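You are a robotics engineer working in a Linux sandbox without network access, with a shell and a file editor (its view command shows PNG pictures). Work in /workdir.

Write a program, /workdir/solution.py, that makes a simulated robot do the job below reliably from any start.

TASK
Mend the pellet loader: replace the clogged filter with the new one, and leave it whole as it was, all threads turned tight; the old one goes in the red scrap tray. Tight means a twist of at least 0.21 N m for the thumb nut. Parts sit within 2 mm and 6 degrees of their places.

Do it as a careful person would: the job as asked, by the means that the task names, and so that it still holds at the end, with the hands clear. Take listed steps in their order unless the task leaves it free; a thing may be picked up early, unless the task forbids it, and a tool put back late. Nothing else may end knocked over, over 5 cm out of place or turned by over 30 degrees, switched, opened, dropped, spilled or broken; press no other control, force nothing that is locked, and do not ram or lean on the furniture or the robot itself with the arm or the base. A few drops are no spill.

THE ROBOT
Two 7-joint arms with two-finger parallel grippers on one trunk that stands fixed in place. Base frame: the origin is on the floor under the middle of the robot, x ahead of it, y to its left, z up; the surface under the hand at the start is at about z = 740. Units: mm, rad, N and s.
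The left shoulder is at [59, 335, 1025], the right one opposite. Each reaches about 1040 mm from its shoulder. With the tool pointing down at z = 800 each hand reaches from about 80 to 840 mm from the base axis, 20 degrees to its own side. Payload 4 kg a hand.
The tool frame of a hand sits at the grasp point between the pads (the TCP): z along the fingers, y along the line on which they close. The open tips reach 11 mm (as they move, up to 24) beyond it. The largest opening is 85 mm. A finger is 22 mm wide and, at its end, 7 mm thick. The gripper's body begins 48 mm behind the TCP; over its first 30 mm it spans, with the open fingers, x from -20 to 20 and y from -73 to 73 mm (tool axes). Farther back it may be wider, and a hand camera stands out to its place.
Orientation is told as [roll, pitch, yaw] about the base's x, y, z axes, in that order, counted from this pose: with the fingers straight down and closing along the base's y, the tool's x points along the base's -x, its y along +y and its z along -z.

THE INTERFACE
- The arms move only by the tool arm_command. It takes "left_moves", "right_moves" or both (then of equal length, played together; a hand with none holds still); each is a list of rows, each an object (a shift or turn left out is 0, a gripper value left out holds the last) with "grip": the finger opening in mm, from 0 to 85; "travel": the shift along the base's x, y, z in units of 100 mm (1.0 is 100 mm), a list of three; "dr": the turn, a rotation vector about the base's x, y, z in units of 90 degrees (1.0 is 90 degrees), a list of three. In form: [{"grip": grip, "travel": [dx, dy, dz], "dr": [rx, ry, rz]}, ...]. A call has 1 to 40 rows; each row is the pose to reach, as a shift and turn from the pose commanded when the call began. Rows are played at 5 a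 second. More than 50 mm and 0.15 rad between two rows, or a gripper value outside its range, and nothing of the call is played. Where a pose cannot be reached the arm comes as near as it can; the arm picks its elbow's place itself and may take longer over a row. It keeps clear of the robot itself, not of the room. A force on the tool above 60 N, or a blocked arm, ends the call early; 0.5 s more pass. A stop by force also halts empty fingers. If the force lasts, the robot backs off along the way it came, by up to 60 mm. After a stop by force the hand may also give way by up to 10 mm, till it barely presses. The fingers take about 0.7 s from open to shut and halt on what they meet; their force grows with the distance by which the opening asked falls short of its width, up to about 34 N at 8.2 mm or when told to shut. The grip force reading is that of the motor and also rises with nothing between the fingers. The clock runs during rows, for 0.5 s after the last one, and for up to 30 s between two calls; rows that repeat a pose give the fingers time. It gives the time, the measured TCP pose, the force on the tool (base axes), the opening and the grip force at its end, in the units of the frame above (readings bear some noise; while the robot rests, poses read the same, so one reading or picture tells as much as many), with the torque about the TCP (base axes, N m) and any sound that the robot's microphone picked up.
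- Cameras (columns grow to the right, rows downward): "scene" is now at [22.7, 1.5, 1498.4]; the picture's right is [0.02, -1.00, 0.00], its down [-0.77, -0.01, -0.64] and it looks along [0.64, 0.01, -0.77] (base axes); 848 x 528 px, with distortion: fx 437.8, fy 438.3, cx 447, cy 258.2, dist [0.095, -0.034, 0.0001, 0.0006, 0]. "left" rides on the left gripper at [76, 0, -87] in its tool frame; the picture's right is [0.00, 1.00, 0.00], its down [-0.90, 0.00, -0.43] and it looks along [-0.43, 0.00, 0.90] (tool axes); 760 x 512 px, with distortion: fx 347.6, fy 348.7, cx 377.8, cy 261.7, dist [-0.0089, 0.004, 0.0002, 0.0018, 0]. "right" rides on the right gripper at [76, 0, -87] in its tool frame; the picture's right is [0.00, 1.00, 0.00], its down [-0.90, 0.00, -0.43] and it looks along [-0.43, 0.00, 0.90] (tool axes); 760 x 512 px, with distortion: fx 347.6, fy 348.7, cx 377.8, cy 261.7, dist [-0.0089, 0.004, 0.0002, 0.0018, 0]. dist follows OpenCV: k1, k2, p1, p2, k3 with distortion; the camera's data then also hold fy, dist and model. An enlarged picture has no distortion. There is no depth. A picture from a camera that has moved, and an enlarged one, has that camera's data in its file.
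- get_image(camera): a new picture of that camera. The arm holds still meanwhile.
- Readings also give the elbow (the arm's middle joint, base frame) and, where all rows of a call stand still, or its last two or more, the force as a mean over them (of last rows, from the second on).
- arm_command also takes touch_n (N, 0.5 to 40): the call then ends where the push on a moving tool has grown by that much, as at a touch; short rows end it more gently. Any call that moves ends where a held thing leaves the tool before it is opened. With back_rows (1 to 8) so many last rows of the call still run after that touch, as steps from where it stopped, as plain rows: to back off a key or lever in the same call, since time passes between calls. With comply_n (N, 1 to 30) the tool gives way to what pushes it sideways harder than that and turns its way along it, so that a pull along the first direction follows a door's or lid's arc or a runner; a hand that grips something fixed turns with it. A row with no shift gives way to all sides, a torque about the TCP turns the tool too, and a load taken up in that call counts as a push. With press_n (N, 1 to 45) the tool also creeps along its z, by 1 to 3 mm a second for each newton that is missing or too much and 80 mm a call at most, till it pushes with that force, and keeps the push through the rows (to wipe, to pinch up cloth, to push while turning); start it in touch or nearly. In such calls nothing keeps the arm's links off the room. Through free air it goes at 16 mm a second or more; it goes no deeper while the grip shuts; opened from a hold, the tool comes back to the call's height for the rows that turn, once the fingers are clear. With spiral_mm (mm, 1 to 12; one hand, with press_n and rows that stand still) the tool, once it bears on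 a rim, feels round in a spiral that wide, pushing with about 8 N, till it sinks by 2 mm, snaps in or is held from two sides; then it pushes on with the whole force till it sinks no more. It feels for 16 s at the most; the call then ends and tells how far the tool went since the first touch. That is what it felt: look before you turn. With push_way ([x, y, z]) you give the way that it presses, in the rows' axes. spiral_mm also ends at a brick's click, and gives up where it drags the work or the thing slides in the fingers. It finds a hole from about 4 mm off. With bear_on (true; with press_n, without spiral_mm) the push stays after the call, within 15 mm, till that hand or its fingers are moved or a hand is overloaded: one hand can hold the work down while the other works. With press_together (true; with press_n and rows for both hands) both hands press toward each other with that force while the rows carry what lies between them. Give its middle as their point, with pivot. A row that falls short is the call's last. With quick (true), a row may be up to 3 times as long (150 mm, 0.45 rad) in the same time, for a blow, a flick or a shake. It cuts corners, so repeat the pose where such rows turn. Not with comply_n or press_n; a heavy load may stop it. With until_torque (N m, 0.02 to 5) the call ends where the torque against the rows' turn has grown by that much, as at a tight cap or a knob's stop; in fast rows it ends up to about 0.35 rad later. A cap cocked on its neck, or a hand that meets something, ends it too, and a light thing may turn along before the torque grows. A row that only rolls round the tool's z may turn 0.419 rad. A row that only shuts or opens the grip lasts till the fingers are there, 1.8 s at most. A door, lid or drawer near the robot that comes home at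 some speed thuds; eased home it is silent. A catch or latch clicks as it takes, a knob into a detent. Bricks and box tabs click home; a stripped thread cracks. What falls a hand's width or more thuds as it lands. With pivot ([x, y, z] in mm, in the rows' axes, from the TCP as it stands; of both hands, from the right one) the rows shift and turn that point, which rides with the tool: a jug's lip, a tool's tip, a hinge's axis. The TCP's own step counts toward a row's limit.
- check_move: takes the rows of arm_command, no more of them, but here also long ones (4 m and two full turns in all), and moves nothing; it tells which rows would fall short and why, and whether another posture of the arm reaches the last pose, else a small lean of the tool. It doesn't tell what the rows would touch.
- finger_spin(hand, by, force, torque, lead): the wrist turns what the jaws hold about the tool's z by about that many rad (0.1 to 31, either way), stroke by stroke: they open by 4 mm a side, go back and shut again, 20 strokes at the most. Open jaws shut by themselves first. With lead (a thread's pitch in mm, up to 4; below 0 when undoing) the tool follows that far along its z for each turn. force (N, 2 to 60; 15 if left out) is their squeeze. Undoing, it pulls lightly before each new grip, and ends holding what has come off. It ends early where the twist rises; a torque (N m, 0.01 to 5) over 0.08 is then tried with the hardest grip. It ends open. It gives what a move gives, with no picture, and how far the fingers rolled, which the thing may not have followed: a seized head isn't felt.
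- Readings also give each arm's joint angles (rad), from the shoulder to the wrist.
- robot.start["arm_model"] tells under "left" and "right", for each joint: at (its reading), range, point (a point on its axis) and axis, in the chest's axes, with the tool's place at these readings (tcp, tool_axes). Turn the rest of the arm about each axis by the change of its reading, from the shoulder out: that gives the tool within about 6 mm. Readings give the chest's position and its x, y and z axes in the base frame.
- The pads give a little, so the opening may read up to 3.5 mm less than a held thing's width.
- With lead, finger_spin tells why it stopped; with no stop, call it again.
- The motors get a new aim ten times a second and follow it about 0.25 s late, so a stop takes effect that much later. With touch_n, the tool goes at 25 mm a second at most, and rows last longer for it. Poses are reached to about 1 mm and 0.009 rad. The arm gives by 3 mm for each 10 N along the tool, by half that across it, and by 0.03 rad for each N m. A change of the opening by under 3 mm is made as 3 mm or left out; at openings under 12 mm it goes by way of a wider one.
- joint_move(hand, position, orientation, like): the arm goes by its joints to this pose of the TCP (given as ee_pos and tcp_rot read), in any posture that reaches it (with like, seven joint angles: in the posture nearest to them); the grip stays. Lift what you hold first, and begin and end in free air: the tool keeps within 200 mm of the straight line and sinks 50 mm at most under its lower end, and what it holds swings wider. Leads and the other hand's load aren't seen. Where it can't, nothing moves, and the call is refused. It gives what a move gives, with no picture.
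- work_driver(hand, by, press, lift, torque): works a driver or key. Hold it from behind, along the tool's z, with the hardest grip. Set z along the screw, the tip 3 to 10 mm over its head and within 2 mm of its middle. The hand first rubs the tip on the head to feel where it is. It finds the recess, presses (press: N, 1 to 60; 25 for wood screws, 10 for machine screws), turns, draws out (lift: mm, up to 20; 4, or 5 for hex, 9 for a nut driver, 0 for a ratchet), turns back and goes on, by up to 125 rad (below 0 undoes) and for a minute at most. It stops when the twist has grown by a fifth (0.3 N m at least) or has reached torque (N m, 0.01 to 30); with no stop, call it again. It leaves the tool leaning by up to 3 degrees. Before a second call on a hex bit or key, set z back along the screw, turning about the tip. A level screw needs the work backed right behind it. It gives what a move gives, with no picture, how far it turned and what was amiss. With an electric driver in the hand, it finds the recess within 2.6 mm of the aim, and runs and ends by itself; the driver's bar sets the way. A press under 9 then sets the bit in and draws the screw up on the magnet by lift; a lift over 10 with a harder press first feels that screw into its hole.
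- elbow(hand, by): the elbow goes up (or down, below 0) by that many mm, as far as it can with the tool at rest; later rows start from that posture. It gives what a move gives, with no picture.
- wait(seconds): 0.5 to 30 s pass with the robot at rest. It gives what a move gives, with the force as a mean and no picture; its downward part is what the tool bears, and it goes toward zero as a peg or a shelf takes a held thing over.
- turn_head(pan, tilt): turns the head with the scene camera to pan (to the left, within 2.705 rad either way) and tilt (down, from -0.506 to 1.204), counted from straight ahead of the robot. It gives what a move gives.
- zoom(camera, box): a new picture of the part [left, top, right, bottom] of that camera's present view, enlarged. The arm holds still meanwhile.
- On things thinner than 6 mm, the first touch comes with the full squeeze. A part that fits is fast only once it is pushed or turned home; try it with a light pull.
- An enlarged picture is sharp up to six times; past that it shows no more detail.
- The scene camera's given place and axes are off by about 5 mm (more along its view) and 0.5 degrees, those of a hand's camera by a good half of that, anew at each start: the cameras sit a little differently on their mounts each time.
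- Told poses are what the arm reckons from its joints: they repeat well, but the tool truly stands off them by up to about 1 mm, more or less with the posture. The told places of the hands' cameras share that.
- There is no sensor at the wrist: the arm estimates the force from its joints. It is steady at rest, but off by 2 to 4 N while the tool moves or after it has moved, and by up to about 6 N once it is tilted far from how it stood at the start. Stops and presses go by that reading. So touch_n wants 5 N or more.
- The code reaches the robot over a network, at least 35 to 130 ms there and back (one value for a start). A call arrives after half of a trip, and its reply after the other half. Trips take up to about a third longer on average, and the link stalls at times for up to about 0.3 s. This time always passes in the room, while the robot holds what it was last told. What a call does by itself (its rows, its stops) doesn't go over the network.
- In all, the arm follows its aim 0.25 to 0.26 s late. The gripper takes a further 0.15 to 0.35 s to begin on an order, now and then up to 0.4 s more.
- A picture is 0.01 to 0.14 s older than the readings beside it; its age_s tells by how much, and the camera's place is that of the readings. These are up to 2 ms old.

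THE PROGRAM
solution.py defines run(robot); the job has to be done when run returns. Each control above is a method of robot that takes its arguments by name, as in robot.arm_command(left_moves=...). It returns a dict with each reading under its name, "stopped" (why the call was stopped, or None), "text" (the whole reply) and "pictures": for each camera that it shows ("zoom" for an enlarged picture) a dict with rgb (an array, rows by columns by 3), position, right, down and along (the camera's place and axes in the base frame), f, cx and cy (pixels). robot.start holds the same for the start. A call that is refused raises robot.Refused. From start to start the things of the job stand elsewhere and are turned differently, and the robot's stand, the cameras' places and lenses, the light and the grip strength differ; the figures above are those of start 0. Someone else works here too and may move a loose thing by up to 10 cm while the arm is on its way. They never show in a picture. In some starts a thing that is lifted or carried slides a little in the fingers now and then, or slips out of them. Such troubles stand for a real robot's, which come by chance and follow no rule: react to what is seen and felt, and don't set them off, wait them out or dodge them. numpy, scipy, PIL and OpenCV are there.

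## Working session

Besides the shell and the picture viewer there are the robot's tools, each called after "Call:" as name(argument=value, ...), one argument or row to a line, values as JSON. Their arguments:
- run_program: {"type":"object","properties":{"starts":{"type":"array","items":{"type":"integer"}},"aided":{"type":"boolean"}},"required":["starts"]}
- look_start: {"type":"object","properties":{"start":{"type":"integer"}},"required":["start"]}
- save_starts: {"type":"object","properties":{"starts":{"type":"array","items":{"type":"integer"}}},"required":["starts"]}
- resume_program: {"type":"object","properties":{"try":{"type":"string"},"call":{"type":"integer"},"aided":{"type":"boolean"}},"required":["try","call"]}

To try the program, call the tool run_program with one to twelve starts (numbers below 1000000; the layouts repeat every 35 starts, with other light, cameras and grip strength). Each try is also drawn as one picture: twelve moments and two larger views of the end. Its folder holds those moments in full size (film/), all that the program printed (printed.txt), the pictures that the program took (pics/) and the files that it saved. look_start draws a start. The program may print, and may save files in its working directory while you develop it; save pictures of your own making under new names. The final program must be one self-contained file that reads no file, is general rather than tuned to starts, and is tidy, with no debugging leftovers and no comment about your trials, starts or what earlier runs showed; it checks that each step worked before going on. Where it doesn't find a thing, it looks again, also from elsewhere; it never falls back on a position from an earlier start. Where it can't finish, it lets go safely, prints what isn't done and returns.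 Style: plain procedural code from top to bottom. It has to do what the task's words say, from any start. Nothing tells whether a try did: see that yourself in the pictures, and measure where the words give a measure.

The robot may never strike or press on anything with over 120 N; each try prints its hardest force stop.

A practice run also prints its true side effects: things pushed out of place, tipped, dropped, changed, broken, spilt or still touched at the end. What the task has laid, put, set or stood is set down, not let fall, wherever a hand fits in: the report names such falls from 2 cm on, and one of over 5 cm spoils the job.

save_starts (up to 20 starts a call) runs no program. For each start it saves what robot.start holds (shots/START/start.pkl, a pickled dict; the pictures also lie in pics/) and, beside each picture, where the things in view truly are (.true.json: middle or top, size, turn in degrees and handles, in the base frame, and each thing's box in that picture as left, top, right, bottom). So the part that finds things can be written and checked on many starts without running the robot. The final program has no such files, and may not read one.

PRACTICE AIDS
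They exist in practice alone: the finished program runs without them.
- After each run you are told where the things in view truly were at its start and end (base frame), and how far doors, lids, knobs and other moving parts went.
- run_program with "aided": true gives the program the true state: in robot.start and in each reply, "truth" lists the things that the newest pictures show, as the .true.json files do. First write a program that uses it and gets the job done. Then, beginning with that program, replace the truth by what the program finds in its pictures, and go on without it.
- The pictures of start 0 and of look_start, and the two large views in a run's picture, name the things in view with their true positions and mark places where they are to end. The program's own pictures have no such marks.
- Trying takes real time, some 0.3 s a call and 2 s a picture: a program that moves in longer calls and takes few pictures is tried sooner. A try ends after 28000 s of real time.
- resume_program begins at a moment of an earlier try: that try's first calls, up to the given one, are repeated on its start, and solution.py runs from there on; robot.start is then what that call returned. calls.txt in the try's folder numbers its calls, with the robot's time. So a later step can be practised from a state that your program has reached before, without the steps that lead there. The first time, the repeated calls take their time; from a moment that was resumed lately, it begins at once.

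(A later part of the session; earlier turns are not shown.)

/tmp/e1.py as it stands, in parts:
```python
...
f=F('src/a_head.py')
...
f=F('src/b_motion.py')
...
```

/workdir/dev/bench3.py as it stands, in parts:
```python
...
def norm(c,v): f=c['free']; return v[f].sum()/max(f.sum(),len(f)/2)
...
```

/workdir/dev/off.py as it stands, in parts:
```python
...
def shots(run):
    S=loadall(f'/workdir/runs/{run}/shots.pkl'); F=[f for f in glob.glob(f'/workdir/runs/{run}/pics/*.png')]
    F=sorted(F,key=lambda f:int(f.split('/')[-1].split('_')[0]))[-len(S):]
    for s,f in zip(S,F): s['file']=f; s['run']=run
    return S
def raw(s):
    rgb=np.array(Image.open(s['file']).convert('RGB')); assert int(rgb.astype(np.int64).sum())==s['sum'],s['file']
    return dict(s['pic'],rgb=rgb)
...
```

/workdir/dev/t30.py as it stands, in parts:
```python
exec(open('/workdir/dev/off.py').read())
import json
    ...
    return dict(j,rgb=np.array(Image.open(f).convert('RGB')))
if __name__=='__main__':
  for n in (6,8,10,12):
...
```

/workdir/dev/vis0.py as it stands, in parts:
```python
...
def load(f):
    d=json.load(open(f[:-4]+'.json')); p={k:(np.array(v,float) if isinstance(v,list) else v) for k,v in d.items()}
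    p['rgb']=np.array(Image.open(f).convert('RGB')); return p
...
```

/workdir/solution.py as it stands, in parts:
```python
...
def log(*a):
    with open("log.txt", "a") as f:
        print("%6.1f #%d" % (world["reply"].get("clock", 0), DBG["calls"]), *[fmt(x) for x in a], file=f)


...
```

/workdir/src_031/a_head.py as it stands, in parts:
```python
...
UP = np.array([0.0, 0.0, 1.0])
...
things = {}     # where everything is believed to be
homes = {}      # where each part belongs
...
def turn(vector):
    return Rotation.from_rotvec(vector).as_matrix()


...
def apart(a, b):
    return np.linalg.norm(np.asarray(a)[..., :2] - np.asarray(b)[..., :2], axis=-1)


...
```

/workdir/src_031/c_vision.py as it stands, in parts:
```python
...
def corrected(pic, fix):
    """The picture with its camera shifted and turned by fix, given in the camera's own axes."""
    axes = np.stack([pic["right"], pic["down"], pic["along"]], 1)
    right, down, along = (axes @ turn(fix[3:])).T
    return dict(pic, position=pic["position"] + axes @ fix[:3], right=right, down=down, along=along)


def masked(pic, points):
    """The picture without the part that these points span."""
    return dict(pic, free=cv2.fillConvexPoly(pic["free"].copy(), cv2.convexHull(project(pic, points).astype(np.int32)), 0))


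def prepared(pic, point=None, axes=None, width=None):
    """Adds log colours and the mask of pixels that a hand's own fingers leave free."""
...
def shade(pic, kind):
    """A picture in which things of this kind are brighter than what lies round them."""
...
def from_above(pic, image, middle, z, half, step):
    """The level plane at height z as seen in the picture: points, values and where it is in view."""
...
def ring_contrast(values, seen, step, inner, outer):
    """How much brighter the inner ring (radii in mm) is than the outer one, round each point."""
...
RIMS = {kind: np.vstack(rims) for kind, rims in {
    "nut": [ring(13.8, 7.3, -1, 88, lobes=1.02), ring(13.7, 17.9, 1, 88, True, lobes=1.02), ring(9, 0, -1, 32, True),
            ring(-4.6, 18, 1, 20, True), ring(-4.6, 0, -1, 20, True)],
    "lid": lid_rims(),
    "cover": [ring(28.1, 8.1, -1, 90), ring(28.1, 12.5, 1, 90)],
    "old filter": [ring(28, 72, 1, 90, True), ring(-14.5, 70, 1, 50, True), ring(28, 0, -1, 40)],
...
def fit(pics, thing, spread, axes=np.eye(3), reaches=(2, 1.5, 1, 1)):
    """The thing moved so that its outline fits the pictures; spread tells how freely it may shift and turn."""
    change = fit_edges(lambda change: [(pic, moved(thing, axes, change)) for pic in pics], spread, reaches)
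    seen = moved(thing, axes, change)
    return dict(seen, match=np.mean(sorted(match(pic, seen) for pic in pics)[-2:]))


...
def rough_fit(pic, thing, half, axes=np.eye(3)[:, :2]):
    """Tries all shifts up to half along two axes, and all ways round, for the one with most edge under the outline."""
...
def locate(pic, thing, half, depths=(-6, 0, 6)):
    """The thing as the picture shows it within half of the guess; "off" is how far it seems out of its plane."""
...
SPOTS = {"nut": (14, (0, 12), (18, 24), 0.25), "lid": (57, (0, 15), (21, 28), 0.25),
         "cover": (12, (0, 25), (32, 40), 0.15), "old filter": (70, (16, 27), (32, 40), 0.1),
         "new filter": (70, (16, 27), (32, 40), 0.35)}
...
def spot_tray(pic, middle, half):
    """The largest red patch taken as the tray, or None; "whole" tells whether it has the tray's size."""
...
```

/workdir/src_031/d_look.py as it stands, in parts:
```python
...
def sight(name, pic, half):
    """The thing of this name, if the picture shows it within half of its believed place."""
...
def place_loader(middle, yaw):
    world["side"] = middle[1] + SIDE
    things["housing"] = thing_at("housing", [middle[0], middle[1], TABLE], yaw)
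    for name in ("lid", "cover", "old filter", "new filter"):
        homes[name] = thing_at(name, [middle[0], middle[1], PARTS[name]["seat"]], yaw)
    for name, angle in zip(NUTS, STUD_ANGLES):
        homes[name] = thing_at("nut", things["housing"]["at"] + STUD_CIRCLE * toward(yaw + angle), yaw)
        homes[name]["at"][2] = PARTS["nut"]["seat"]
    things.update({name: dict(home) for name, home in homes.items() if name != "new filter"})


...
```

Call:
save_starts(
  starts=[340,341,342,343,344,345,346,347,348,349,350,351,352,353,354,355,356,357,358,359],
)

```text
shots/340: start.pkl, pics/000_scene.true.json, pics/000_right.true.json, pics/000_left.true.json
shots/341: start.pkl, pics/000_scene.true.json, pics/000_right.true.json, pics/000_left.true.json
shots/342: start.pkl, pics/000_scene.true.json, pics/000_right.true.json, pics/000_left.true.json
shots/343: start.pkl, pics/000_scene.true.json, pics/000_right.true.json, pics/000_left.true.json
shots/344: start.pkl, pics/000_scene.true.json, pics/000_right.true.json, pics/000_left.true.json
shots/345: start.pkl, pics/000_scene.true.json, pics/000_right.true.json, pics/000_left.true.json
shots/346: start.pkl, pics/000_scene.true.json, pics/000_right.true.json, pics/000_left.true.json
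shots/347: start.pkl, pics/000_scene.true.json, pics/000_right.true.json, pics/000_left.true.json
shots/348: start.pkl, pics/000_scene.true.json, pics/000_right.true.json, pics/000_left.true.json
shots/349: start.pkl, pics/000_scene.true.json, pics/000_right.true.json, pics/000_left.true.json
shots/350: start.pkl, pics/000_scene.true.json, pics/000_right.true.json, pics/000_left.true.json
shots/351: start.pkl, pics/000_scene.true.json, pics/000_right.true.json, pics/000_left.true.json
shots/352: start.pkl, pics/000_scene.true.json, pics/000_right.true.json, pics/000_left.true.json
shots/353: start.pkl, pics/000_scene.true.json, pics/000_right.true.json, pics/000_left.true.json
shots/354: start.pkl, pics/000_scene.true.json, pics/000_right.true.json, pics/000_left.true.json
shots/355: start.pkl, pics/000_scene.true.json, pics/000_right.true.json, pics/000_left.true.json
shots/356: start.pkl, pics/000_scene.true.json, pics/000_right.true.json, pics/000_left.true.json
shots/357: start.pkl, pics/000_scene.true.json, pics/000_right.true.json, pics/000_left.true.json
shots/358: start.pkl, pics/000_scene.true.json, pics/000_right.true.json, pics/000_left.true.json
shots/359: start.pkl, pics/000_scene.true.json, pics/000_right.true.json, pics/000_left.true.json
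```

Call:
save_starts(
  starts=[360,361,362,363,364,365,366,367,368,369,370,371,372,373,374,375,376,377,378,379],
)

```text
shots/360: start.pkl, pics/000_scene.true.json, pics/000_right.true.json, pics/000_left.true.json
shots/361: start.pkl, pics/000_scene.true.json, pics/000_right.true.json, pics/000_left.true.json
shots/362: start.pkl, pics/000_scene.true.json, pics/000_right.true.json, pics/000_left.true.json
shots/363: start.pkl, pics/000_scene.true.json, pics/000_right.true.json, pics/000_left.true.json
shots/364: start.pkl, pics/000_scene.true.json, pics/000_right.true.json, pics/000_left.true.json
shots/365: start.pkl, pics/000_scene.true.json, pics/000_right.true.json, pics/000_left.true.json
shots/366: start.pkl, pics/000_scene.true.json, pics/000_right.true.json, pics/000_left.true.json
shots/367: start.pkl, pics/000_scene.true.json, pics/000_right.true.json, pics/000_left.true.json
shots/368: start.pkl, pics/000_scene.true.json, pics/000_right.true.json, pics/000_left.true.json
shots/369: start.pkl, pics/000_scene.true.json, pics/000_right.true.json, pics/000_left.true.json
shots/370: start.pkl, pics/000_scene.true.json, pics/000_right.true.json, pics/000_left.true.json
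shots/371: start.pkl, pics/000_scene.true.json, pics/000_right.true.json, pics/000_left.true.json
shots/372: start.pkl, pics/000_scene.true.json, pics/000_right.true.json, pics/000_left.true.json
shots/373: start.pkl, pics/000_scene.true.json, pics/000_right.true.json, pics/000_left.true.json
shots/374: start.pkl, pics/000_scene.true.json, pics/000_right.true.json, pics/000_left.true.json
shots/375: start.pkl, pics/000_scene.true.json, pics/000_right.true.json, pics/000_left.true.json
shots/376: start.pkl, pics/000_scene.true.json, pics/000_right.true.json, pics/000_left.true.json
shots/377: start.pkl, pics/000_scene.true.json, pics/000_right.true.json, pics/000_left.true.json
shots/378: start.pkl, pics/000_scene.true.json, pics/000_right.true.json, pics/000_left.true.json
shots/379: start.pkl, pics/000_scene.true.json, pics/000_right.true.json, pics/000_left.true.json
```

Call:
save_starts(
  starts=[380,381,382,383,384,385,386,387,388,389,390,391,392,393,394,395,396,397,398,399],
)

```text
shots/380: start.pkl, pics/000_scene.true.json, pics/000_right.true.json, pics/000_left.true.json
shots/381: start.pkl, pics/000_scene.true.json, pics/000_right.true.json, pics/000_left.true.json
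shots/382: start.pkl, pics/000_scene.true.json, pics/000_right.true.json, pics/000_left.true.json
shots/383: start.pkl, pics/000_scene.true.json, pics/000_right.true.json, pics/000_left.true.json
shots/384: start.pkl, pics/000_scene.true.json, pics/000_right.true.json, pics/000_left.true.json
shots/385: start.pkl, pics/000_scene.true.json, pics/000_right.true.json, pics/000_left.true.json
shots/386: start.pkl, pics/000_scene.true.json, pics/000_right.true.json, pics/000_left.true.json
shots/387: start.pkl, pics/000_scene.true.json, pics/000_right.true.json, pics/000_left.true.json
shots/388: start.pkl, pics/000_scene.true.json, pics/000_right.true.json, pics/000_left.true.json
shots/389: start.pkl, pics/000_scene.true.json, pics/000_right.true.json, pics/000_left.true.json
shots/390: start.pkl, pics/000_scene.true.json, pics/000_right.true.json, pics/000_left.true.json
shots/391: start.pkl, pics/000_scene.true.json, pics/000_right.true.json, pics/000_left.true.json
shots/392: start.pkl, pics/000_scene.true.json, pics/000_right.true.json, pics/000_left.true.json
shots/393: start.pkl, pics/000_scene.true.json, pics/000_right.true.json, pics/000_left.true.json
shots/394: start.pkl, pics/000_scene.true.json, pics/000_right.true.json, pics/000_left.true.json
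shots/395: start.pkl, pics/000_scene.true.json, pics/000_right.true.json, pics/000_left.true.json
shots/396: start.pkl, pics/000_scene.true.json, pics/000_right.true.json, pics/000_left.true.json
shots/397: start.pkl, pics/000_scene.true.json, pics/000_right.true.json, pics/000_left.true.json
shots/398: start.pkl, pics/000_scene.true.json, pics/000_right.true.json, pics/000_left.true.json
shots/399: start.pkl, pics/000_scene.true.json, pics/000_right.true.json, pics/000_left.true.json
```

Call:
save_starts(
  starts=[400,401,402,403,404,405,406,407,408,409,410,411,412,413,414,415,416,417,418,419],
)

```text
shots/400: start.pkl, pics/000_scene.true.json, pics/000_right.true.json, pics/000_left.true.json
shots/401: start.pkl, pics/000_scene.true.json, pics/000_right.true.json, pics/000_left.true.json
shots/402: start.pkl, pics/000_scene.true.json, pics/000_right.true.json, pics/000_left.true.json
shots/403: start.pkl, pics/000_scene.true.json, pics/000_right.true.json, pics/000_left.true.json
shots/404: start.pkl, pics/000_scene.true.json, pics/000_right.true.json, pics/000_left.true.json
shots/405: start.pkl, pics/000_scene.true.json, pics/000_right.true.json, pics/000_left.true.json
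shots/406: start.pkl, pics/000_scene.true.json, pics/000_right.true.json, pics/000_left.true.json
shots/407: start.pkl, pics/000_scene.true.json, pics/000_right.true.json, pics/000_left.true.json
shots/408: start.pkl, pics/000_scene.true.json, pics/000_right.true.json, pics/000_left.true.json
shots/409: start.pkl, pics/000_scene.true.json, pics/000_right.true.json, pics/000_left.true.json
shots/410: start.pkl, pics/000_scene.true.json, pics/000_right.true.json, pics/000_left.true.json
shots/411: start.pkl, pics/000_scene.true.json, pics/000_right.true.json, pics/000_left.true.json
shots/412: start.pkl, pics/000_scene.true.json, pics/000_right.true.json, pics/000_left.true.json
shots/413: start.pkl, pics/000_scene.true.json, pics/000_right.true.json, pics/000_left.true.json
shots/414: start.pkl, pics/000_scene.true.json, pics/000_right.true.json, pics/000_left.true.json
shots/415: start.pkl, pics/000_scene.true.json, pics/000_right.true.json, pics/000_left.true.json
shots/416: start.pkl, pics/000_scene.true.json, pics/000_right.true.json, pics/000_left.true.json
shots/417: start.pkl, pics/000_scene.true.json, pics/000_right.true.json, pics/000_left.true.json
shots/418: start.pkl, pics/000_scene.true.json, pics/000_right.true.json, pics/000_left.true.json
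shots/419: start.pkl, pics/000_scene.true.json, pics/000_right.true.json, pics/000_left.true.json
```

Call:
save_starts(
  starts=[420,421,422,423,424,425,426,427,428,429,430,431,432,433,434,435,436,437,206,203],
)

```text
shots/420: start.pkl, pics/000_scene.true.json, pics/000_right.true.json, pics/000_left.true.json
shots/421: start.pkl, pics/000_scene.true.json, pics/000_right.true.json, pics/000_left.true.json
shots/422: start.pkl, pics/000_scene.true.json, pics/000_right.true.json, pics/000_left.true.json
shots/423: start.pkl, pics/000_scene.true.json, pics/000_right.true.json, pics/000_left.true.json
shots/424: start.pkl, pics/000_scene.true.json, pics/000_right.true.json, pics/000_left.true.json
shots/425: start.pkl, pics/000_scene.true.json, pics/000_right.true.json, pics/000_left.true.json
shots/426: start.pkl, pics/000_scene.true.json, pics/000_right.true.json, pics/000_left.true.json
shots/427: start.pkl, pics/000_scene.true.json, pics/000_right.true.json, pics/000_left.true.json
shots/428: start.pkl, pics/000_scene.true.json, pics/000_right.true.json, pics/000_left.true.json
shots/429: start.pkl, pics/000_scene.true.json, pics/000_right.true.json, pics/000_left.true.json
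shots/430: start.pkl, pics/000_scene.true.json, pics/000_right.true.json, pics/000_left.true.json
shots/431: start.pkl, pics/000_scene.true.json, pics/000_right.true.json, pics/000_left.true.json
shots/432: start.pkl, pics/000_scene.true.json, pics/000_right.true.json, pics/000_left.true.json
shots/433: start.pkl, pics/000_scene.true.json, pics/000_right.true.json, pics/000_left.true.json
shots/434: start.pkl, pics/000_scene.true.json, pics/000_right.true.json, pics/000_left.true.json
shots/435: start.pkl, pics/000_scene.true.json, pics/000_right.true.json, pics/000_left.true.json
shots/436: start.pkl, pics/000_scene.true.json, pics/000_right.true.json, pics/000_left.true.json
shots/437: start.pkl, pics/000_scene.true.json, pics/000_right.true.json, pics/000_left.true.json
shots/206: start.pkl, pics/000_scene.true.json, pics/000_right.true.json, pics/000_left.true.json
shots/203: start.pkl, pics/000_scene.true.json, pics/000_right.true.json, pics/000_left.true.json
```

```bash
cd /workdir; cat > dev/t34.py <<'E'
import glob,pickle,numpy as np,cv2,json
R=[]
for d in glob.glob('/workdir/shots/*'):
    s=pickle.load(open(d+'/start.pkl','rb')); n=int(d.split('/')[-1]); row={'n':n}
    for c in ('scene','left','right'):
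        p=s['pictures'][c]; rgb=p['rgb'].astype('f4'); g=rgb.mean(2)
        top=rgb[g>np.percentile(g,70)].mean(0)
        noise=np.median(np.abs(g-cv2.medianBlur(g,3)))
        lap=cv2.Laplacian(g,-1); noise=np.median(np.abs(lap))/4.47/.675
        gx=np.abs(cv2.Sobel(g,-1,1,0)); g2=np.abs(cv2.Sobel(cv2.GaussianBlur(g,(0,0),2),-1,1,0)); sharp=np.percentile(gx,99.7)/np.percentile(g2,99.7)
        row[c]=dict(f=p['f'],bright=top.mean(),sat=(rgb.max(2)>=254).mean(),warm=np.log(top[0]/top[2]),green=np.log(top[1]**2/top[0]/top[2])/2,noise=noise,sharp=sharp,dark=np.percentile(g,8))
    R.append(row)
pickle.dump(R,open('/workdir/dev/cams.pkl','wb'))
for c in ('scene','left','right'):
    print(c)
    for k in R[0][c]:
        o=sorted(R,key=lambda r:r[c][k]); f=lambda r:'%d:%.3g'%(r['n'],r[c][k])
        print('  ',k,*map(f,o[:5]),'| med %.3g |'%o[len(o)//2][c][k],*map(f,o[-5:]))
print([ (r['n'],{k:round(float(v),2) for k,v in r['scene'].items()}) for r in R if r['n']==206])
E
python3 dev/t34.py
```

```text
scene
   f 359:325 25:325 23:326 340:327 342:327 | med 370 | 336:437 316:438 314:438 0:438 379:438
   bright 26:115 419:136 19:142 412:144 309:145 | med 176 | 339:209 308:210 357:211 8:214 206:254
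   sat 417:0 396:0 399:0 341:0 412:0 | med 0.000813 | 357:0.0303 339:0.0421 8:0.0448 387:0.0487 206:0.288
   warm 409:-0.171 436:-0.129 418:-0.118 31:-0.11 428:-0.0976 | med 0.0413 | 386:0.145 309:0.149 425:0.15 377:0.168 390:0.169
   green 301:-0.0132 427:-0.00878 318:-0.00869 406:-0.00411 375:-0.00381 | med 0.0183 | 347:0.0456 360:0.0503 379:0.0528 414:0.0533 409:0.0537
   noise 403:0.552 409:0.552 395:0.552 367:0.552 206:0.552 | med 0.994 | 369:1.77 304:1.88 11:1.88 434:1.88 404:1.88
   sharp 340:2.15 15:2.16 372:2.17 416:2.18 3:2.19 | med 2.54 | 375:2.92 338:2.92 349:2.93 392:2.94 371:2.99
   dark 309:28.3 336:31.3 26:32 301:32.3 412:33.3 | med 44 | 13:57 407:58.7 25:59.3 392:61.3 206:75.3
left
   f 3:348 417:348 308:348 396:348 405:348 | med 348 | 391:348 402:348 28:348 431:348 34:348
   bright 353:136 306:139 12:140 31:141 369:142 | med 176 | 373:227 434:229 308:229 433:230 15:235
   sat 3:0 417:0 396:0 405:0 399:0 | med 0 | 7:0.0321 433:0.0429 434:0.0909 15:0.131 373:0.135
   warm 420:-0.121 393:-0.107 375:-0.103 1:-0.0957 3:-0.0874 | med 0.0482 | 322:0.179 12:0.183 19:0.184 377:0.188 407:0.2
   green 322:-0.0256 300:-0.0218 1:-0.0192 407:-0.0187 29:-0.0102 | med 0.0175 | 420:0.0423 346:0.0431 12:0.0451 423:0.0461 19:0.0629
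   noise 354:0.442 403:0.442 6:0.442 394:0.442 305:0.442 | med 0.884 | 28:1.66 393:1.66 30:1.66 34:1.66 33:1.77
   sharp 367:1.67 317:1.69 362:1.75 411:1.75 433:1.75 | med 2.16 | 22:2.62 385:2.62 2:2.65 309:2.66 318:2.77
   dark 31:9.67 349:10 331:10.3 306:10.7 384:10.7 | med 17.7 | 17:25.3 434:27 7:27.7 308:29.7 342:32
right
   f 3:348 417:348 308:348 396:348 405:348 | med 348 | 391:348 402:348 28:348 431:348 34:348
   bright 347:116 20:121 362:137 366:138 391:142 | med 174 | 34:217 352:217 334:218 21:227 426:232
   sat 308:0 413:0 33:0 357:0 403:0 | med 4.63e-05 | 21:0.0142 7:0.0145 373:0.029 352:0.0361 426:0.0646
   warm 332:-0.157 396:-0.147 301:-0.14 31:-0.112 361:-0.0918 | med 0.0402 | 377:0.182 7:0.221 23:0.225 17:0.226 311:0.29
   green 393:-0.025 435:-0.00587 32:-0.00556 3:-0.00534 416:-0.0046 | med 0.0164 | 10:0.042 379:0.0425 412:0.0441 346:0.0449 347:0.0554
   noise 351:0.442 15:0.442 301:0.442 5:0.442 9:0.442 | med 0.884 | 425:1.66 395:1.66 0:1.66 359:1.66 335:1.77
   sharp 4:1.65 375:1.67 331:1.69 21:1.71 364:1.73 | med 2.12 | 414:2.6 352:2.61 428:2.61 334:2.62 7:2.74
   dark 347:7.67 430:9 20:9.33 425:9.67 306:9.67 | med 18 | 424:27.7 426:28 392:30.7 22:31.7 21:33.3
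[(206, {'f': 339.5, 'bright': 253.76, 'sat': 0.29, 'warm': 0.0, 'green': 0.0, 'noise': 0.55, 'sharp': 2.39, 'dark': 75.33})]
```

```bash
cd /workdir && cat > dev/margins.py <<'E'
import sys,glob,re,numpy as np
num=lambda s:[float(x) for x in re.findall(r'-?\d+\.?\d*(?:e-?\d+)?',s.replace('float64',''))]
M={}
def add(k,v,d): M.setdefault(k,[]).append((v,d))
for run in sys.argv[1:]:
  for d in sorted(glob.glob(f'/workdir/runs/{run}*/log.txt')):
    tag=d.split('/')[-2].replace('_start',':'); L=[l.rstrip().replace('np.float64','') for l in open(d)]
    for i,l in enumerate(L):
        w=l.split()
        if len(w)<4: continue
        k=w[2]; kind=w[3]; v=num(l[l.index('['):]) if '[' in l else []
        if k in('seen','between','installed','rise'): add(k+' '+kind,float(w[-1]),tag)
        if k in('tray','calibrated'): add(k,float(w[-1]),tag)
        if k=='loader': add('loader '+('hand' if 'loader' in L[i-1]+L[i-2] else 'head'),float(w[-1]),tag)
        if k=='between': add('miss',np.linalg.norm(np.array(v[3:8])*[1,1,1,80,80]),tag); add('between off',np.hypot(*v[:2]),tag)
        if k=='hold': add('hold '+kind,max(v[6:8]),tag); add('slid',np.linalg.norm(v[:3]),tag)
        if k=='installed': add('inst off '+kind,np.linalg.norm(v[:3]),tag)
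        if k=='seated': add('seated z '+kind,v[2],tag)
        if k=='try': add('try z '+kind,v[5],tag); add('try shift '+kind,np.hypot(*v[:2]),tag)
        if k=='pull': add('pull',v[3],tag)
        if k=='rise' and float(w[5])==0: add('rise0',v[2],tag)
        if k=='set': add('set z',v[3]-740,tag)
for k in sorted(M):
    o=sorted(M[k]); f=lambda t:'%.2f(%s)'%t
    print('%-18s n%-4d'%(k,len(o)),*map(f,o[:3]),'| %.2f %.2f %.2f |'%tuple(np.percentile([t[0] for t in o],[10,50,90])),*map(f,o[-3:]))
E
python3 dev/margins.py 023 030 031 034
```

```text
between cover      n69   0.38(031:160) 0.39(031:157) 0.43(031:154) | 0.73 0.78 0.84 | 0.85(023:22) 0.85(031:154) 0.86(031:159)
between lid        n59   0.48(031:152) 0.48(031:155) 0.49(030:143) | 0.52 0.55 0.59 | 0.60(031:156) 0.60(030:141) 0.60(030:141)
between new        n45   0.13(031:156) 0.45(031:156) 0.45(031:156) | 0.57 0.79 0.83 | 0.84(023:99) 0.84(031:160) 0.85(031:154)
between nut        n92   0.48(031:155) 0.52(023:99) 0.54(031:163) | 0.56 0.66 0.70 | 0.71(031:158) 0.72(023:22) 0.73(023:22)
between off        n301  0.01(031:156) 0.02(031:153) 0.03(030:140) | 0.13 0.31 0.64 | 3.88(031:158) 5.54(031:156) 5.70(031:161)
between old        n36   0.45(031:162) 0.48(031:161) 0.49(031:161) | 0.59 0.67 0.71 | 0.72(031:155) 0.73(030:141) 0.74(031:161)
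calibrated         n31   0.36(031:155) 0.38(030:147) 0.38(031:152) | 0.39 0.41 0.43 | 0.44(034:203) 0.44(031:161) 0.45(023:22)
hold cover         n62   0.36(031:157) 0.38(031:157) 0.52(031:160) | 0.74 0.80 0.86 | 0.87(031:163) 0.88(030:142) 0.88(031:156)
hold lid           n55   0.51(031:152) 0.51(031:154) 0.54(023:99) | 0.55 0.58 0.61 | 0.61(031:163) 0.62(023:22) 0.62(030:141)
hold new           n40   0.21(031:156) 0.21(031:160) 0.24(031:159) | 0.69 0.76 0.83 | 0.83(031:158) 0.84(031:159) 0.85(031:160)
hold nut           n169  0.18(031:163) 0.21(031:163) 0.47(034:208) | 0.59 0.71 0.77 | 0.81(030:142) 0.81(031:153) 0.82(031:154)
hold old           n50   0.17(031:161) 0.23(031:161) 0.51(030:142) | 0.52 0.63 0.75 | 0.77(030:149) 0.77(031:152) 0.80(030:141)
inst off cover     n27   0.30(031:163) 0.42(030:141) 0.55(031:160) | 0.57 1.03 1.76 | 1.79(031:159) 2.06(030:145) 2.37(031:161)
inst off lid       n27   0.17(031:152) 0.31(031:163) 0.33(023:28) | 0.35 0.67 1.06 | 1.15(031:157) 1.26(030:141) 1.68(030:151)
inst off new       n28   0.54(030:144) 0.61(031:154) 0.61(030:147) | 0.77 1.82 2.21 | 2.23(031:153) 2.27(031:155) 2.67(030:150)
installed cover    n27   0.71(030:143) 0.72(031:155) 0.74(030:144) | 0.75 0.78 0.84 | 0.84(031:156) 0.85(031:154) 0.85(030:142)
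installed lid      n27   0.48(031:155) 0.49(030:147) 0.49(031:152) | 0.50 0.54 0.56 | 0.56(031:154) 0.56(031:159) 0.60(030:141)
installed new      n28   0.72(030:147) 0.73(030:151) 0.73(030:145) | 0.73 0.77 0.79 | 0.80(031:156) 0.80(031:163) 0.80(030:140)
loader hand        n62   0.61(023:99) 0.67(030:147) 0.67(034:207) | 0.68 0.73 0.78 | 0.80(031:156) 0.80(034:203) 0.83(031:157)
miss               n301  0.10(031:160) 0.11(030:149) 0.12(031:158) | 0.44 0.84 1.29 | 1.73(030:148) 1.75(031:163) 1.81(030:145)
pull               n78   -0.02(031:159) -0.02(030:150) -0.01(023:99) | -0.00 0.00 0.10 | 0.10(031:154) 0.10(031:157) 0.10(031:158)
rise nut           n288  0.53(034:208) 0.54(034:208) 0.55(030:147) | 0.58 0.64 0.69 | 0.72(023:22) 0.72(023:22) 0.73(030:146)
rise0              n79   -1.54(023:7) -0.83(031:155) -0.79(030:147) | -0.37 0.18 0.80 | 1.14(030:142) 1.21(031:156) 1.24(031:159)
seated z cover     n27   -0.24(030:144) -0.13(023:22) -0.11(031:153) | -0.07 0.21 0.46 | 0.47(031:157) 2.21(030:142) 2.24(031:159)
seated z lid       n27   -0.36(030:143) -0.28(023:28) -0.21(030:141) | -0.19 0.07 0.27 | 0.30(031:153) 0.40(030:151) 0.43(030:145)
seated z new       n28   -0.34(030:148) -0.34(031:154) -0.30(030:150) | -0.30 -0.03 0.24 | 0.26(023:7) 0.37(023:99) 0.42(030:145)
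seen cover         n69   0.52(031:157) 0.59(031:154) 0.60(031:160) | 0.73 0.78 0.81 | 0.81(031:160) 0.82(031:163) 0.82(030:142)
seen lid           n59   0.42(031:155) 0.42(031:152) 0.46(030:149) | 0.48 0.54 0.56 | 0.58(023:22) 0.59(023:22) 0.60(030:141)
seen new           n46   0.56(031:159) 0.59(031:160) 0.59(031:156) | 0.72 0.82 0.85 | 0.85(031:156) 0.85(031:156) 0.86(030:141)
seen nut           n179  0.53(023:7) 0.54(031:162) 0.54(031:153) | 0.57 0.69 0.75 | 0.77(030:141) 0.77(030:151) 0.78(023:22)
seen old           n36   0.40(031:162) 0.60(030:142) 0.62(031:162) | 0.63 0.69 0.76 | 0.79(030:149) 0.79(030:145) 0.81(031:161)
set z              n194  -3.22(031:159) -1.83(031:153) -1.62(030:146) | -0.60 0.01 3.70 | 4.63(030:149) 4.64(030:150) 4.73(030:146)
slid               n376  0.12(023:22) 0.13(030:142) 0.13(030:149) | 0.42 1.03 2.10 | 4.05(030:146) 6.68(030:146) 9.25(031:156)
tray               n98   0.46(023:99) 0.47(023:99) 0.50(023:7) | 0.57 0.63 0.67 | 0.68(030:144) 0.69(030:144) 0.69(031:162)
try shift cover    n27   0.00(023:22) 0.00(023:28) 0.00(023:7) | 0.00 0.00 0.00 | 0.00(031:160) 0.00(031:161) 0.00(031:163)
try shift lid      n27   0.00(023:22) 0.00(023:28) 0.00(023:7) | 0.00 0.00 0.00 | 0.00(031:160) 0.00(031:161) 0.00(031:163)
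try shift new      n28   0.00(023:22) 0.00(023:28) 0.00(023:7) | 0.00 0.00 0.00 | 0.00(031:161) 0.00(031:162) 0.00(031:163)
try shift nut      n78   0.00(023:22) 0.00(023:22) 0.00(023:22) | 0.00 0.00 0.00 | 0.00(031:163) 0.00(031:163) 0.00(031:163)
try z cover        n27   -7.24(030:145) -6.61(031:153) -6.55(031:163) | -6.41 -5.77 -5.44 | -5.43(031:157) -5.38(030:147) -4.84(031:152)
try z lid          n27   -6.62(023:99) -6.57(030:145) -6.54(031:163) | -6.52 -6.00 -5.20 | -5.01(031:157) -4.78(031:160) -3.11(030:148)
try z new          n28   -6.95(023:99) -6.62(030:151) -6.59(031:163) | -6.43 -5.81 -5.28 | -5.27(030:146) -5.08(031:162) -5.05(030:144)
try z nut          n78   -5.19(030:145) -3.16(023:7) -3.10(030:147) | -2.94 -2.61 -2.31 | -2.07(031:156) -1.52(031:158) -1.23(031:159)
```

```bash
cd /workdir && nproc; grep -h "calibrated\|sight nut 1" runs/034_start203/log.txt | head -3 | cut -c1-200; grep -h "installed new" runs/030*/log.txt | cut -c1-100 | head -5; cat > dev/degrade.py <<'E'
exec(open('/workdir/dev/off.py').read())
import re,collections
from multiprocessing import Pool
cv2.setNumThreads(1)
def degrade(rgb,how):
    x=rgb.astype('f4'); rng=np.random.default_rng(0)
    if how=='over': x=x*1.6
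    if how=='over2': x=x*1.9
    if how=='under': x=x*.6+rng.normal(0,1.3,x.shape)
    if how=='warm': x=x*[1.17,1,.85]
    if how=='cool': x=x*[.85,1,1.17]
    if how=='blur': x=cv2.GaussianBlur(x,(0,0),1.0)+rng.normal(0,1.0,x.shape)
    return x.clip(0,255).round().astype('u1')
HOW=['none','over','over2','under','warm','cool','blur']
def dpic(s,how):
    things.clear(); things.update(copy.deepcopy(s['things'])); homes.clear(); homes.update(copy.deepcopy(s['homes']))
    p=raw(s); p['rgb']=degrade(p['rgb'],how)
    return prepared(p) if s['camera']=='scene' else prepared(corrected(p,s['fix']),*s['pose'],s['width'])
def events(run):
    S={s['n']:s for s in shots(run)}; out=[]
    for l in open(f'/workdir/runs/{run}/log.txt'):
        w=l.split(); n=int(w[1][1:])
        if w[2] in('seen','between','installed','hold','tray','rise') and n in S:
            name=l[l.index(w[2])+len(w[2]):].split('[')[0].strip() if w[2]!='rise' else ' '.join(w[3:5])
            out.append((w[2],name,S[n]))
    return out
def one(e):
    k,name,s=e; res={}
    for how in HOW:
        pic=dpic(s,how)
        if k=='tray':
            if s['held']:
                h=s['held']; at=s['pose'][0]+s['pose'][1]@h['at']; pic=masked(pic,at+RIMS['old filter'][:,:3]@(s['pose'][1]@h['rot']).T)
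            patch=spot_tray(pic,things['tray']['at'],260); t=fit([pic], rough_fit(pic, things['tray'], 25), (9, 9, 4, 0, 0, 0.1), reaches=(6, 4, 3, 2))
            res[how]=(t['match'],t['at'],float(bool(patch))); name='tray'; continue
        if k=='hold':
            h=s['held']; pose=dict(h,at=s['pose'][0]+s['pose'][1]@h['at'],rot=s['pose'][1]@h['rot']); a=s['pose'][1]; axes=turn(UP*np.arctan2(a[0,1],-a[1,1]))
            t=fit([pic], rough_fit(pic, pose, 2.5, axes[:, :2] * [1, 0.5]), (3, 1, 0.3, 0, 0.007, 0.1), axes); res[how]=(t['match'],t['at'],9); continue
        if k=='rise': return None
        thing=things[name]
        if k=='installed': t=fit([pic], thing, (3, 3, 5, 0.03, 0.03, 0.1))
        elif k=='between': t=locate(pic,thing,6,(-3,0,3))
        else: t=sight(name,pic,30) or locate(pic,thing,12)
        c=9
        if k=='seen':
            height,inner,outer,_=SPOTS[thing['kind']]; P,V,Sn=from_above(pic,shade(pic,thing['kind']),t['at'],t['at'][2]+height,outer[1]+6,1.5); sc=ring_contrast(V,Sn,1.5,inner,outer); c=sc[apart(P,t['at'])<5].max()
        res[how]=(t['match'],t['at'],c)
    return (k,name.rstrip(' 123'),s['run']+':%d'%s['n'],res)
if __name__=='__main__':
    runs=[d.split('/')[-1] for r in sys.argv[1:] for d in sorted(glob.glob(f'/workdir/runs/{r}*'))]
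    E=[e for r in runs for e in events(r)]
    with Pool() as P: R=[r for r in P.map(one,E,4) if r]
    pickle.dump(R,open('/workdir/dev/degr.pkl','wb'))
    G=collections.defaultdict(list)
    for k,name,tag,res in R:
        if res['none'][0]>.38: G[k,name].append(res)
    print(' '*24,*['%-17s'%h for h in HOW])
    for key in sorted(G):
        print('%-20s%3d'%(' '.join(key),len(G[key])),*['%.2f %.2f %.1f %s '%(min(r[h][0] for r in G[key]),np.median([r[h][0] for r in G[key]]),min(9,max(np.linalg.norm(r[h][1]-r['none'][1]) for r in G[key])),('%.2f'%min(r[h][2] for r in G[key]))[-3:] if min(r[h][2] for r in G[key])<9 else '   ') for h in HOW])
E
time python3 dev/degrade.py 030
```

```text
2
  32.8 #16 calibrated [ -0.54   2.63   0.05   0.     0.     0.   708.95 100.8   -0.  ] [ -0.86   3.32   0.17   0.     0.     0.   709.   100.72  -0.  ] 0.438
  41.6 #18   sight nut 1 [788.7  101.21 825.  ] 1.483 0.651
 148.7 #78   sight nut 1 [728.5  250.63 740.  ] -1.593 0.692
 354.5 #202 installed new filter [-0.21 -0.08  1.77] [ 0.01 -0.  ] 0.804
 387.9 #223 installed new filter [ 0.24 -0.56  1.94] [ 0.01 -0.01] 0.776
 376.4 #206 installed new filter [ 0.43 -0.69  1.9 ] [ 0. -0.] 0.787
 371.0 #202 installed new filter [ 0.   -0.27  1.98] [ 0.01 -0.01] 0.772
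 349.7 #204 installed new filter [-0.04  0.04  0.54] [ 0. -0.] 0.765
                         none              over              over2             under             warm              cool              blur             
between cover        25 0.73 0.79 0.0      0.73 0.81 0.2      0.69 0.82 0.2      0.72 0.79 0.3      0.73 0.78 0.1      0.73 0.79 0.2      0.67 0.74 0.5     
between lid          24 0.49 0.56 0.0      0.50 0.56 0.2      0.46 0.55 0.2      0.47 0.54 0.2      0.50 0.56 0.4      0.49 0.56 0.1      0.44 0.49 0.3     
between new filter   13 0.71 0.80 0.0      0.72 0.81 0.1      0.72 0.81 0.2      0.70 0.78 0.1      0.71 0.80 0.0      0.71 0.79 0.1      0.66 0.73 0.1     
between nut          38 0.56 0.66 0.0      0.56 0.66 0.0      0.56 0.67 0.1      0.49 0.63 0.2      0.55 0.67 0.1      0.55 0.66 0.1      0.47 0.61 0.1     
between old filter   12 0.61 0.67 0.0      0.62 0.67 0.1      0.62 0.66 0.1      0.61 0.66 0.1      0.62 0.67 0.1      0.61 0.67 0.1      0.56 0.61 0.1     
hold cover           25 0.70 0.79 0.0      0.69 0.80 0.6      0.61 0.80 0.7      0.69 0.78 0.3      0.68 0.79 0.5      0.68 0.79 0.8      0.59 0.72 0.7     
hold lid             23 0.55 0.58 0.0      0.54 0.57 0.9      0.42 0.55 1.0      0.53 0.56 0.2      0.55 0.57 0.2      0.54 0.57 0.1      0.48 0.52 0.2     
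hold new filter      13 0.74 0.76 0.0      0.75 0.77 0.2      0.72 0.77 0.3      0.73 0.75 0.2      0.74 0.76 0.2      0.74 0.76 0.3      0.68 0.70 0.2     
hold nut             72 0.51 0.69 0.0      0.52 0.68 0.7      0.52 0.69 0.4      0.45 0.65 0.5      0.51 0.69 0.4      0.51 0.68 0.7      0.34 0.62 1.1     
hold old filter      19 0.46 0.63 0.0      0.44 0.62 0.3      0.39 0.61 0.4      0.44 0.63 0.8      0.43 0.63 0.8      0.44 0.63 0.4      0.41 0.59 0.8     
installed cover      12 0.71 0.77 0.0      0.71 0.78 2.8      0.59 0.76 4.1      0.73 0.77 2.1      0.74 0.78 1.4      0.70 0.76 1.7      0.68 0.72 1.7     
installed lid        12 0.49 0.54 0.0      0.45 0.53 0.3      0.30 0.52 0.5      0.47 0.53 0.3      0.49 0.54 0.1      0.49 0.54 0.2      0.43 0.47 0.4     
installed new filter 12 0.72 0.77 0.0      0.69 0.78 0.8      0.59 0.78 1.0      0.70 0.75 1.5      0.72 0.76 1.4      0.72 0.76 1.5      0.62 0.69 1.7     
seen cover           25 0.72 0.77 0.0 .52  0.73 0.77 0.5 .29  0.48 0.77 0.9 .16  0.71 0.77 0.2 .51  0.75 0.77 0.1 .53  0.68 0.78 0.3 .55  0.66 0.71 0.3 .52 
seen lid             24 0.46 0.54 0.0 .90  0.46 0.54 0.3 .91  0.36 0.51 0.5 .82  0.44 0.52 0.3 .84  0.46 0.54 0.1 .90  0.46 0.54 0.1 .90  0.39 0.47 0.3 .90 
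seen new filter      13 0.73 0.82 0.0 .67  0.71 0.83 0.2 .58  0.69 0.83 0.2 .46  0.72 0.82 0.3 .62  0.72 0.82 0.3 .67  0.74 0.82 0.0 .66  0.66 0.76 0.5 .67 
seen nut             74 0.55 0.71 0.0 .22  0.54 0.71 0.2 .25  0.56 0.71 0.2 .25  0.52 0.68 0.5 .20  0.55 0.71 0.2 .22  0.54 0.71 0.3 .22  0.47 0.64 0.6 .20 
seen old filter      12 0.60 0.72 0.0 .15  0.61 0.71 0.1 .16  0.60 0.71 0.1 .17  0.60 0.69 0.1 .14  0.61 0.71 0.1 .14  0.59 0.72 0.2 .17  0.48 0.65 0.6 .15 
tray tray            44 0.55 0.62 0.0 .00  0.49 0.59 6.3 .00  0.46 0.59 9.0 .00  0.57 0.65 0.5 .00  0.55 0.61 0.2 .00  0.52 0.59 0.3 .00  0.50 0.57 2.1 .00 
real	8m38.006s
user	16m25.571s
sys	0m25.356s
```

```bash
cd /workdir && python3 - <<'E'
import pickle,numpy as np
np.set_printoptions(precision=1,suppress=True)
R=pickle.load(open('dev/degr.pkl','rb'))
for k,n,tag,res in R:
    if k=='tray' and (min(r[2] for r in res.values())==0 or max(np.linalg.norm(r[1]-res['none'][1]) for r in res.values())>4): print(tag,[(h,round(float(r[0]),2),r[1],r[2]) for h,r in res.items() if h in('none','over','over2')])
E
grep -h "SEARCH lid" runs/0{24,25,26,27,28,29,30,31}*/log.txt | awk '{printf "%s ", $NF}'; echo; for k in nut cover old new; do echo -n "$k: "; grep -h "SEARCH $k" runs/0{26,30,31}*/log.txt | awk '{printf "%.2f\n", $NF}' | sort -n | tr '\n' ' '; echo; done
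```

```text
030_start141:206 [('none', 0.66, array([ 751.6, -178.6,  740.2]), 1.0), ('over', 0.63, array([ 751.6, -178.7,  740.2]), 1.0), ('over2', 0.59, array([ 751.2, -179.7,  735.3]), 1.0)]
030_start141:406 [('none', 0.66, array([ 751.7, -178.5,  740.4]), 1.0), ('over', 0.62, array([ 751.7, -178.5,  740.6]), 1.0), ('over2', 0.59, array([ 751.3, -179.5,  735.7]), 1.0)]
030_start142:179 [('none', 0.55, array([ 666.6, -237. ,  740.5]), 1.0), ('over', 0.54, array([ 666.1, -237.4,  734.2]), 1.0), ('over2', 0.65, array([ 666.1, -237.4,  734.1]), 1.0)]
030_start142:181 [('none', 0.59, array([ 668.8, -236.7,  740.4]), 1.0), ('over', 0.57, array([ 668.8, -238. ,  737.4]), 1.0), ('over2', 0.67, array([ 668.7, -237. ,  734.1]), 1.0)]
030_start142:189 [('none', 0.62, array([ 668.5, -237. ,  738.7]), 1.0), ('over', 0.64, array([ 668. , -237.9,  734.3]), 1.0), ('over2', 0.75, array([ 669.3, -236.9,  729.6]), 1.0)]
030_start142:393 [('none', 0.61, array([ 668.2, -237. ,  738.7]), 1.0), ('over', 0.61, array([ 668.1, -237.9,  735.1]), 1.0), ('over2', 0.64, array([ 667.9, -238.1,  733.9]), 1.0)]
030_start143:185 [('none', 0.65, array([ 701.1, -229.9,  739.8]), 1.0), ('over', 0.61, array([ 701.1, -229.9,  739.8]), 1.0), ('over2', 0.59, array([ 703.4, -230.9,  734.2]), 1.0)]
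030_start143:376 [('none', 0.64, array([ 701.4, -229.8,  740. ]), 1.0), ('over', 0.6, array([ 701.4, -229.8,  740.1]), 1.0), ('over2', 0.55, array([ 700.8, -230.9,  735.1]), 1.0)]
030_start144:187 [('none', 0.69, array([ 728.4, -161.4,  740.1]), 1.0), ('over', 0.62, array([ 728.5, -161.4,  740.6]), 1.0), ('over2', 0.61, array([ 729. , -162.7,  733.6]), 1.0)]
030_start144:386 [('none', 0.68, array([ 728.5, -161.3,  740.3]), 1.0), ('over', 0.59, array([ 728.3, -162.3,  736.1]), 1.0), ('over2', 0.56, array([ 728.3, -162.9,  735.4]), 1.0)]
030_start145:176 [('none', 0.61, array([639.4, -53.3, 740.3]), 1.0), ('over', 0.5, array([639.5, -53.2, 740.5]), 1.0), ('over2', 0.56, array([637.4, -54.4, 736.9]), 1.0)]
030_start145:178 [('none', 0.61, array([639.5, -53.2, 740.1]), 1.0), ('over', 0.52, array([639.6, -53.1, 740.3]), 1.0), ('over2', 0.57, array([637.6, -54.4, 736.5]), 1.0)]
030_start145:186 [('none', 0.68, array([639.3, -52.6, 740. ]), 1.0), ('over', 0.63, array([638.5, -53.1, 735.6]), 1.0), ('over2', 0.69, array([638.3, -53.2, 735.6]), 1.0)]
030_start145:401 [('none', 0.67, array([639.3, -52.7, 740. ]), 1.0), ('over', 0.67, array([638.4, -53.3, 735.3]), 1.0), ('over2', 0.65, array([638.2, -53.5, 735.5]), 1.0)]
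030_start146:186 [('none', 0.6, array([ 699.6, -129.7,  740.5]), 1.0), ('over', 0.59, array([ 699.7, -130.1,  739.3]), 1.0), ('over2', 0.6, array([ 699.1, -130.6,  736. ]), 1.0)]
030_start146:376 [('none', 0.61, array([ 699.6, -129.9,  740.3]), 1.0), ('over', 0.59, array([ 699.7, -130. ,  740. ]), 1.0), ('over2', 0.6, array([ 699. , -130.7,  736.2]), 1.0)]
030_start147:176 [('none', 0.61, array([ 699.4, -331.1,  740. ]), 1.0), ('over', 0.58, array([ 699.4, -331.1,  740. ]), 1.0), ('over2', 0.57, array([ 698.8, -332.3,  735.2]), 1.0)]
030_start147:361 [('none', 0.63, array([ 699.4, -331.2,  739.7]), 1.0), ('over', 0.59, array([ 699.4, -331.1,  739.7]), 1.0), ('over2', 0.56, array([ 698.9, -332.3,  735.2]), 1.0)]
030_start148:197 [('none', 0.61, array([ 607.5, -181.7,  738.9]), 1.0), ('over', 0.58, array([ 607.5, -181.7,  738.8]), 1.0), ('over2', 0.57, array([ 607.1, -182.5,  734.6]), 1.0)]
030_start148:418 [('none', 0.62, array([ 607.6, -181.9,  739.3]), 1.0), ('over', 0.59, array([ 607.6, -181.9,  739. ]), 1.0), ('over2', 0.6, array([ 607.2, -183. ,  735. ]), 1.0)]
030_start149:220 [('none', 0.65, array([ 576.9, -110.6,  740.1]), 1.0), ('over', 0.61, array([ 577.4, -111.7,  736.8]), 1.0), ('over2', 0.61, array([ 578., -112.,  736.]), 1.0)]
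030_start149:412 [('none', 0.64, array([ 576.7, -110.5,  740.5]), 1.0), ('over', 0.6, array([ 576.4, -111.4,  737.8]), 1.0), ('over2', 0.61, array([ 575.2, -110.5,  736.3]), 1.0)]
030_start150:203 [('none', 0.6, array([ 751.4, -181. ,  740.9]), 1.0), ('over', 0.58, array([ 751.4, -181. ,  740.7]), 1.0), ('over2', 0.57, array([ 750.8, -181.8,  736.5]), 1.0)]
030_start150:382 [('none', 0.61, array([ 751.3, -180.8,  740.7]), 1.0), ('over', 0.58, array([ 751.3, -180.9,  740.5]), 1.0), ('over2', 0.56, array([ 750.7, -181.7,  736.4]), 1.0)]
030_start151:167 [('none', 0.65, array([ 619.1, -163.5,  740. ]), 1.0), ('over', 0.6, array([ 618.7, -164.7,  735. ]), 1.0), ('over2', 0.66, array([ 618.6, -164.7,  734.8]), 1.0)]
030_start151:374 [('none', 0.65, array([ 618.9, -163.7,  740. ]), 1.0), ('over', 0.59, array([ 618.5, -164.9,  735.1]), 1.0), ('over2', 0.65, array([ 618.4, -165. ,  735.3]), 1.0)]
0.437 0.553 0.037 0.049 0.066 0.013 0.044 0.062 0.047 0.063 0.095 0.062 0.085 0.055 -1.007 0.057 0.028 0.028 -1.034 0.059 0.085 0.014 0.030 0.028 0.039 0.062 0.039 0.059 0.096 0.093 0.023 0.058 0.059 0.018 0.027 0.045 0.063 0.184 0.107 0.061 0.019 0.056 0.053 0.065 0.080 0.001 -1.055 0.059 0.079 0.047 -0.018 0.024 0.048 0.011 0.062 0.088 0.064 0.053 0.040 0.072 0.054 0.011 0.056 0.047 0.084 0.061 0.086 0.064 0.060 0.058 0.065 -0.044 0.035 0.064 0.045 0.053 0.085 0.019 0.067 0.058 0.040 0.021 0.052 0.072 0.119 0.056 0.551 0.530 0.630 0.086 0.006 0.028 0.041 0.056 0.032 0.046 0.039 0.111 0.033 0.058 0.036 0.062 0.031 0.018 0.042 0.078 0.041 -1.017 0.029 0.046 0.047 0.036 0.039 0.095 -0.070 0.054 0.053 -0.013 0.080 0.053 -1.013 0.018 0.027 0.053 0.060 0.030 0.038 -0.018 0.011 0.059 0.027 0.001 0.001 0.047 0.037 0.052 0.034 0.028 0.041 0.025 0.022 0.086 0.017 -0.003 0.049 0.068 0.010 0.045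 0.044 0.037 0.015 0.054 0.053 0.022 0.048 0.052 0.041 0.081 0.048 0.025 -0.013 0.066 0.029 0.050 0.037 -0.012 0.051 0.029 -0.029 0.095 0.023 0.053 -0.036 -0.975 0.545 0.539 0.061 0.383 0.055 0.081 0.610 0.572 0.067 0.069 0.146 0.042 -0.042 0.087 0.037 0.178 0.627 0.574 0.629 0.566 0.602 0.053 0.577 0.566 0.067 0.067 -0.986 0.048 -0.001 0.064 0.126 0.035 0.634 0.504 0.538 0.097 0.546 0.090 0.052 0.500 0.087 0.094 0.077 0.069 0.158 0.087 0.103 0.027 0.100 0.015 0.100 0.043 0.056 0.028 0.036 -0.008 0.086 0.107 0.022 -0.894 0.097 0.067 0.007 0.038 0.123 -0.010 0.053 0.200 0.074 0.095 0.058 0.088 0.166 0.123 0.098 0.061 0.127 0.108 0.049 -0.005 0.046 0.039 0.053 0.052 0.072 0.090 0.132 0.119 0.070 0.027 0.037 0.048 0.107 0.105 -0.013 0.190 0.561 0.607 0.074 0.135 0.230 0.146 0.079 0.211 0.118 0.126 0.083 -0.885 0.094 0.308 0.057 0.139 0.126 0.058 0.078 0.060 0.079 0.067 0.163 0.012 0.086 0.036 0.057 0.017 0.017 0.098 0.605 0.137 0.653 0.530 0.597 0.175 0.549 0.533 0.619 0.556 0.559 0.567 0.536 0.533 
nut: 0.07 0.08 0.10 0.12 0.12 0.13 0.13 0.14 0.15 0.15 0.15 0.16 0.17 0.19 0.19 0.19 0.20 0.20 0.20 0.21 0.21 0.21 0.21 0.22 0.22 0.22 0.23 0.24 0.24 0.24 0.24 0.24 0.26 0.26 0.26 0.26 0.26 0.27 0.28 0.28 0.28 0.28 0.28 0.28 0.29 0.29 0.29 0.29 0.29 0.29 0.30 0.30 0.30 0.30 0.31 0.31 0.31 0.32 0.32 0.32 0.32 0.33 0.33 0.33 0.33 0.33 0.34 0.34 0.34 0.34 0.35 0.35 0.35 0.35 0.36 0.36 0.36 0.36 0.37 0.37 0.37 0.38 0.38 0.39 0.39 0.40 0.40 0.41 0.42 0.42 0.44 0.45 0.46 0.46 0.46 0.46 0.46 0.46 0.47 0.47 0.48 0.48 0.49 0.49 0.50 0.50 0.51 0.51 0.51 0.51 0.52 0.52 0.53 0.53 0.54 0.54 0.55 0.56 0.57 0.57 0.57 0.57 0.58 0.59 0.59 0.59 0.59 0.61 0.61 0.61 0.61 0.61 0.64 0.64 0.65 0.65 0.65 0.65 0.65 0.65 0.66 0.66 0.67 0.68 0.68 0.68 0.68 0.68 0.69 0.69 0.69 0.69 0.70 0.71 0.71 0.71 0.71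 0.71 0.72 0.72 0.73 0.73 0.74 0.75 0.76 0.76 0.76 
cover: 0.22 0.23 0.23 0.24 0.25 0.25 0.26 0.26 0.26 0.27 0.27 0.28 0.28 0.28 0.28 0.28 0.29 0.29 0.32 0.32 0.32 0.33 0.35 0.35 0.36 0.36 0.36 0.37 0.38 0.40 0.40 0.41 0.41 0.41 0.41 0.41 0.42 0.44 0.45 0.46 0.47 0.47 0.47 0.49 0.50 0.52 0.76 0.76 0.76 0.77 0.77 0.77 0.78 0.80 0.80 0.80 0.80 0.80 0.80 0.80 0.81 0.81 0.81 0.81 0.81 0.81 0.81 0.81 0.82 0.82 
old: 0.50 0.56 0.63 0.64 0.66 0.69 0.72 0.76 0.77 0.79 0.81 
new: 0.65 0.66 0.68 0.72 0.72 0.74 0.74 0.74 0.75 0.76 0.76 0.81 0.81 0.82 0.82 0.83 0.83 0.83 
```

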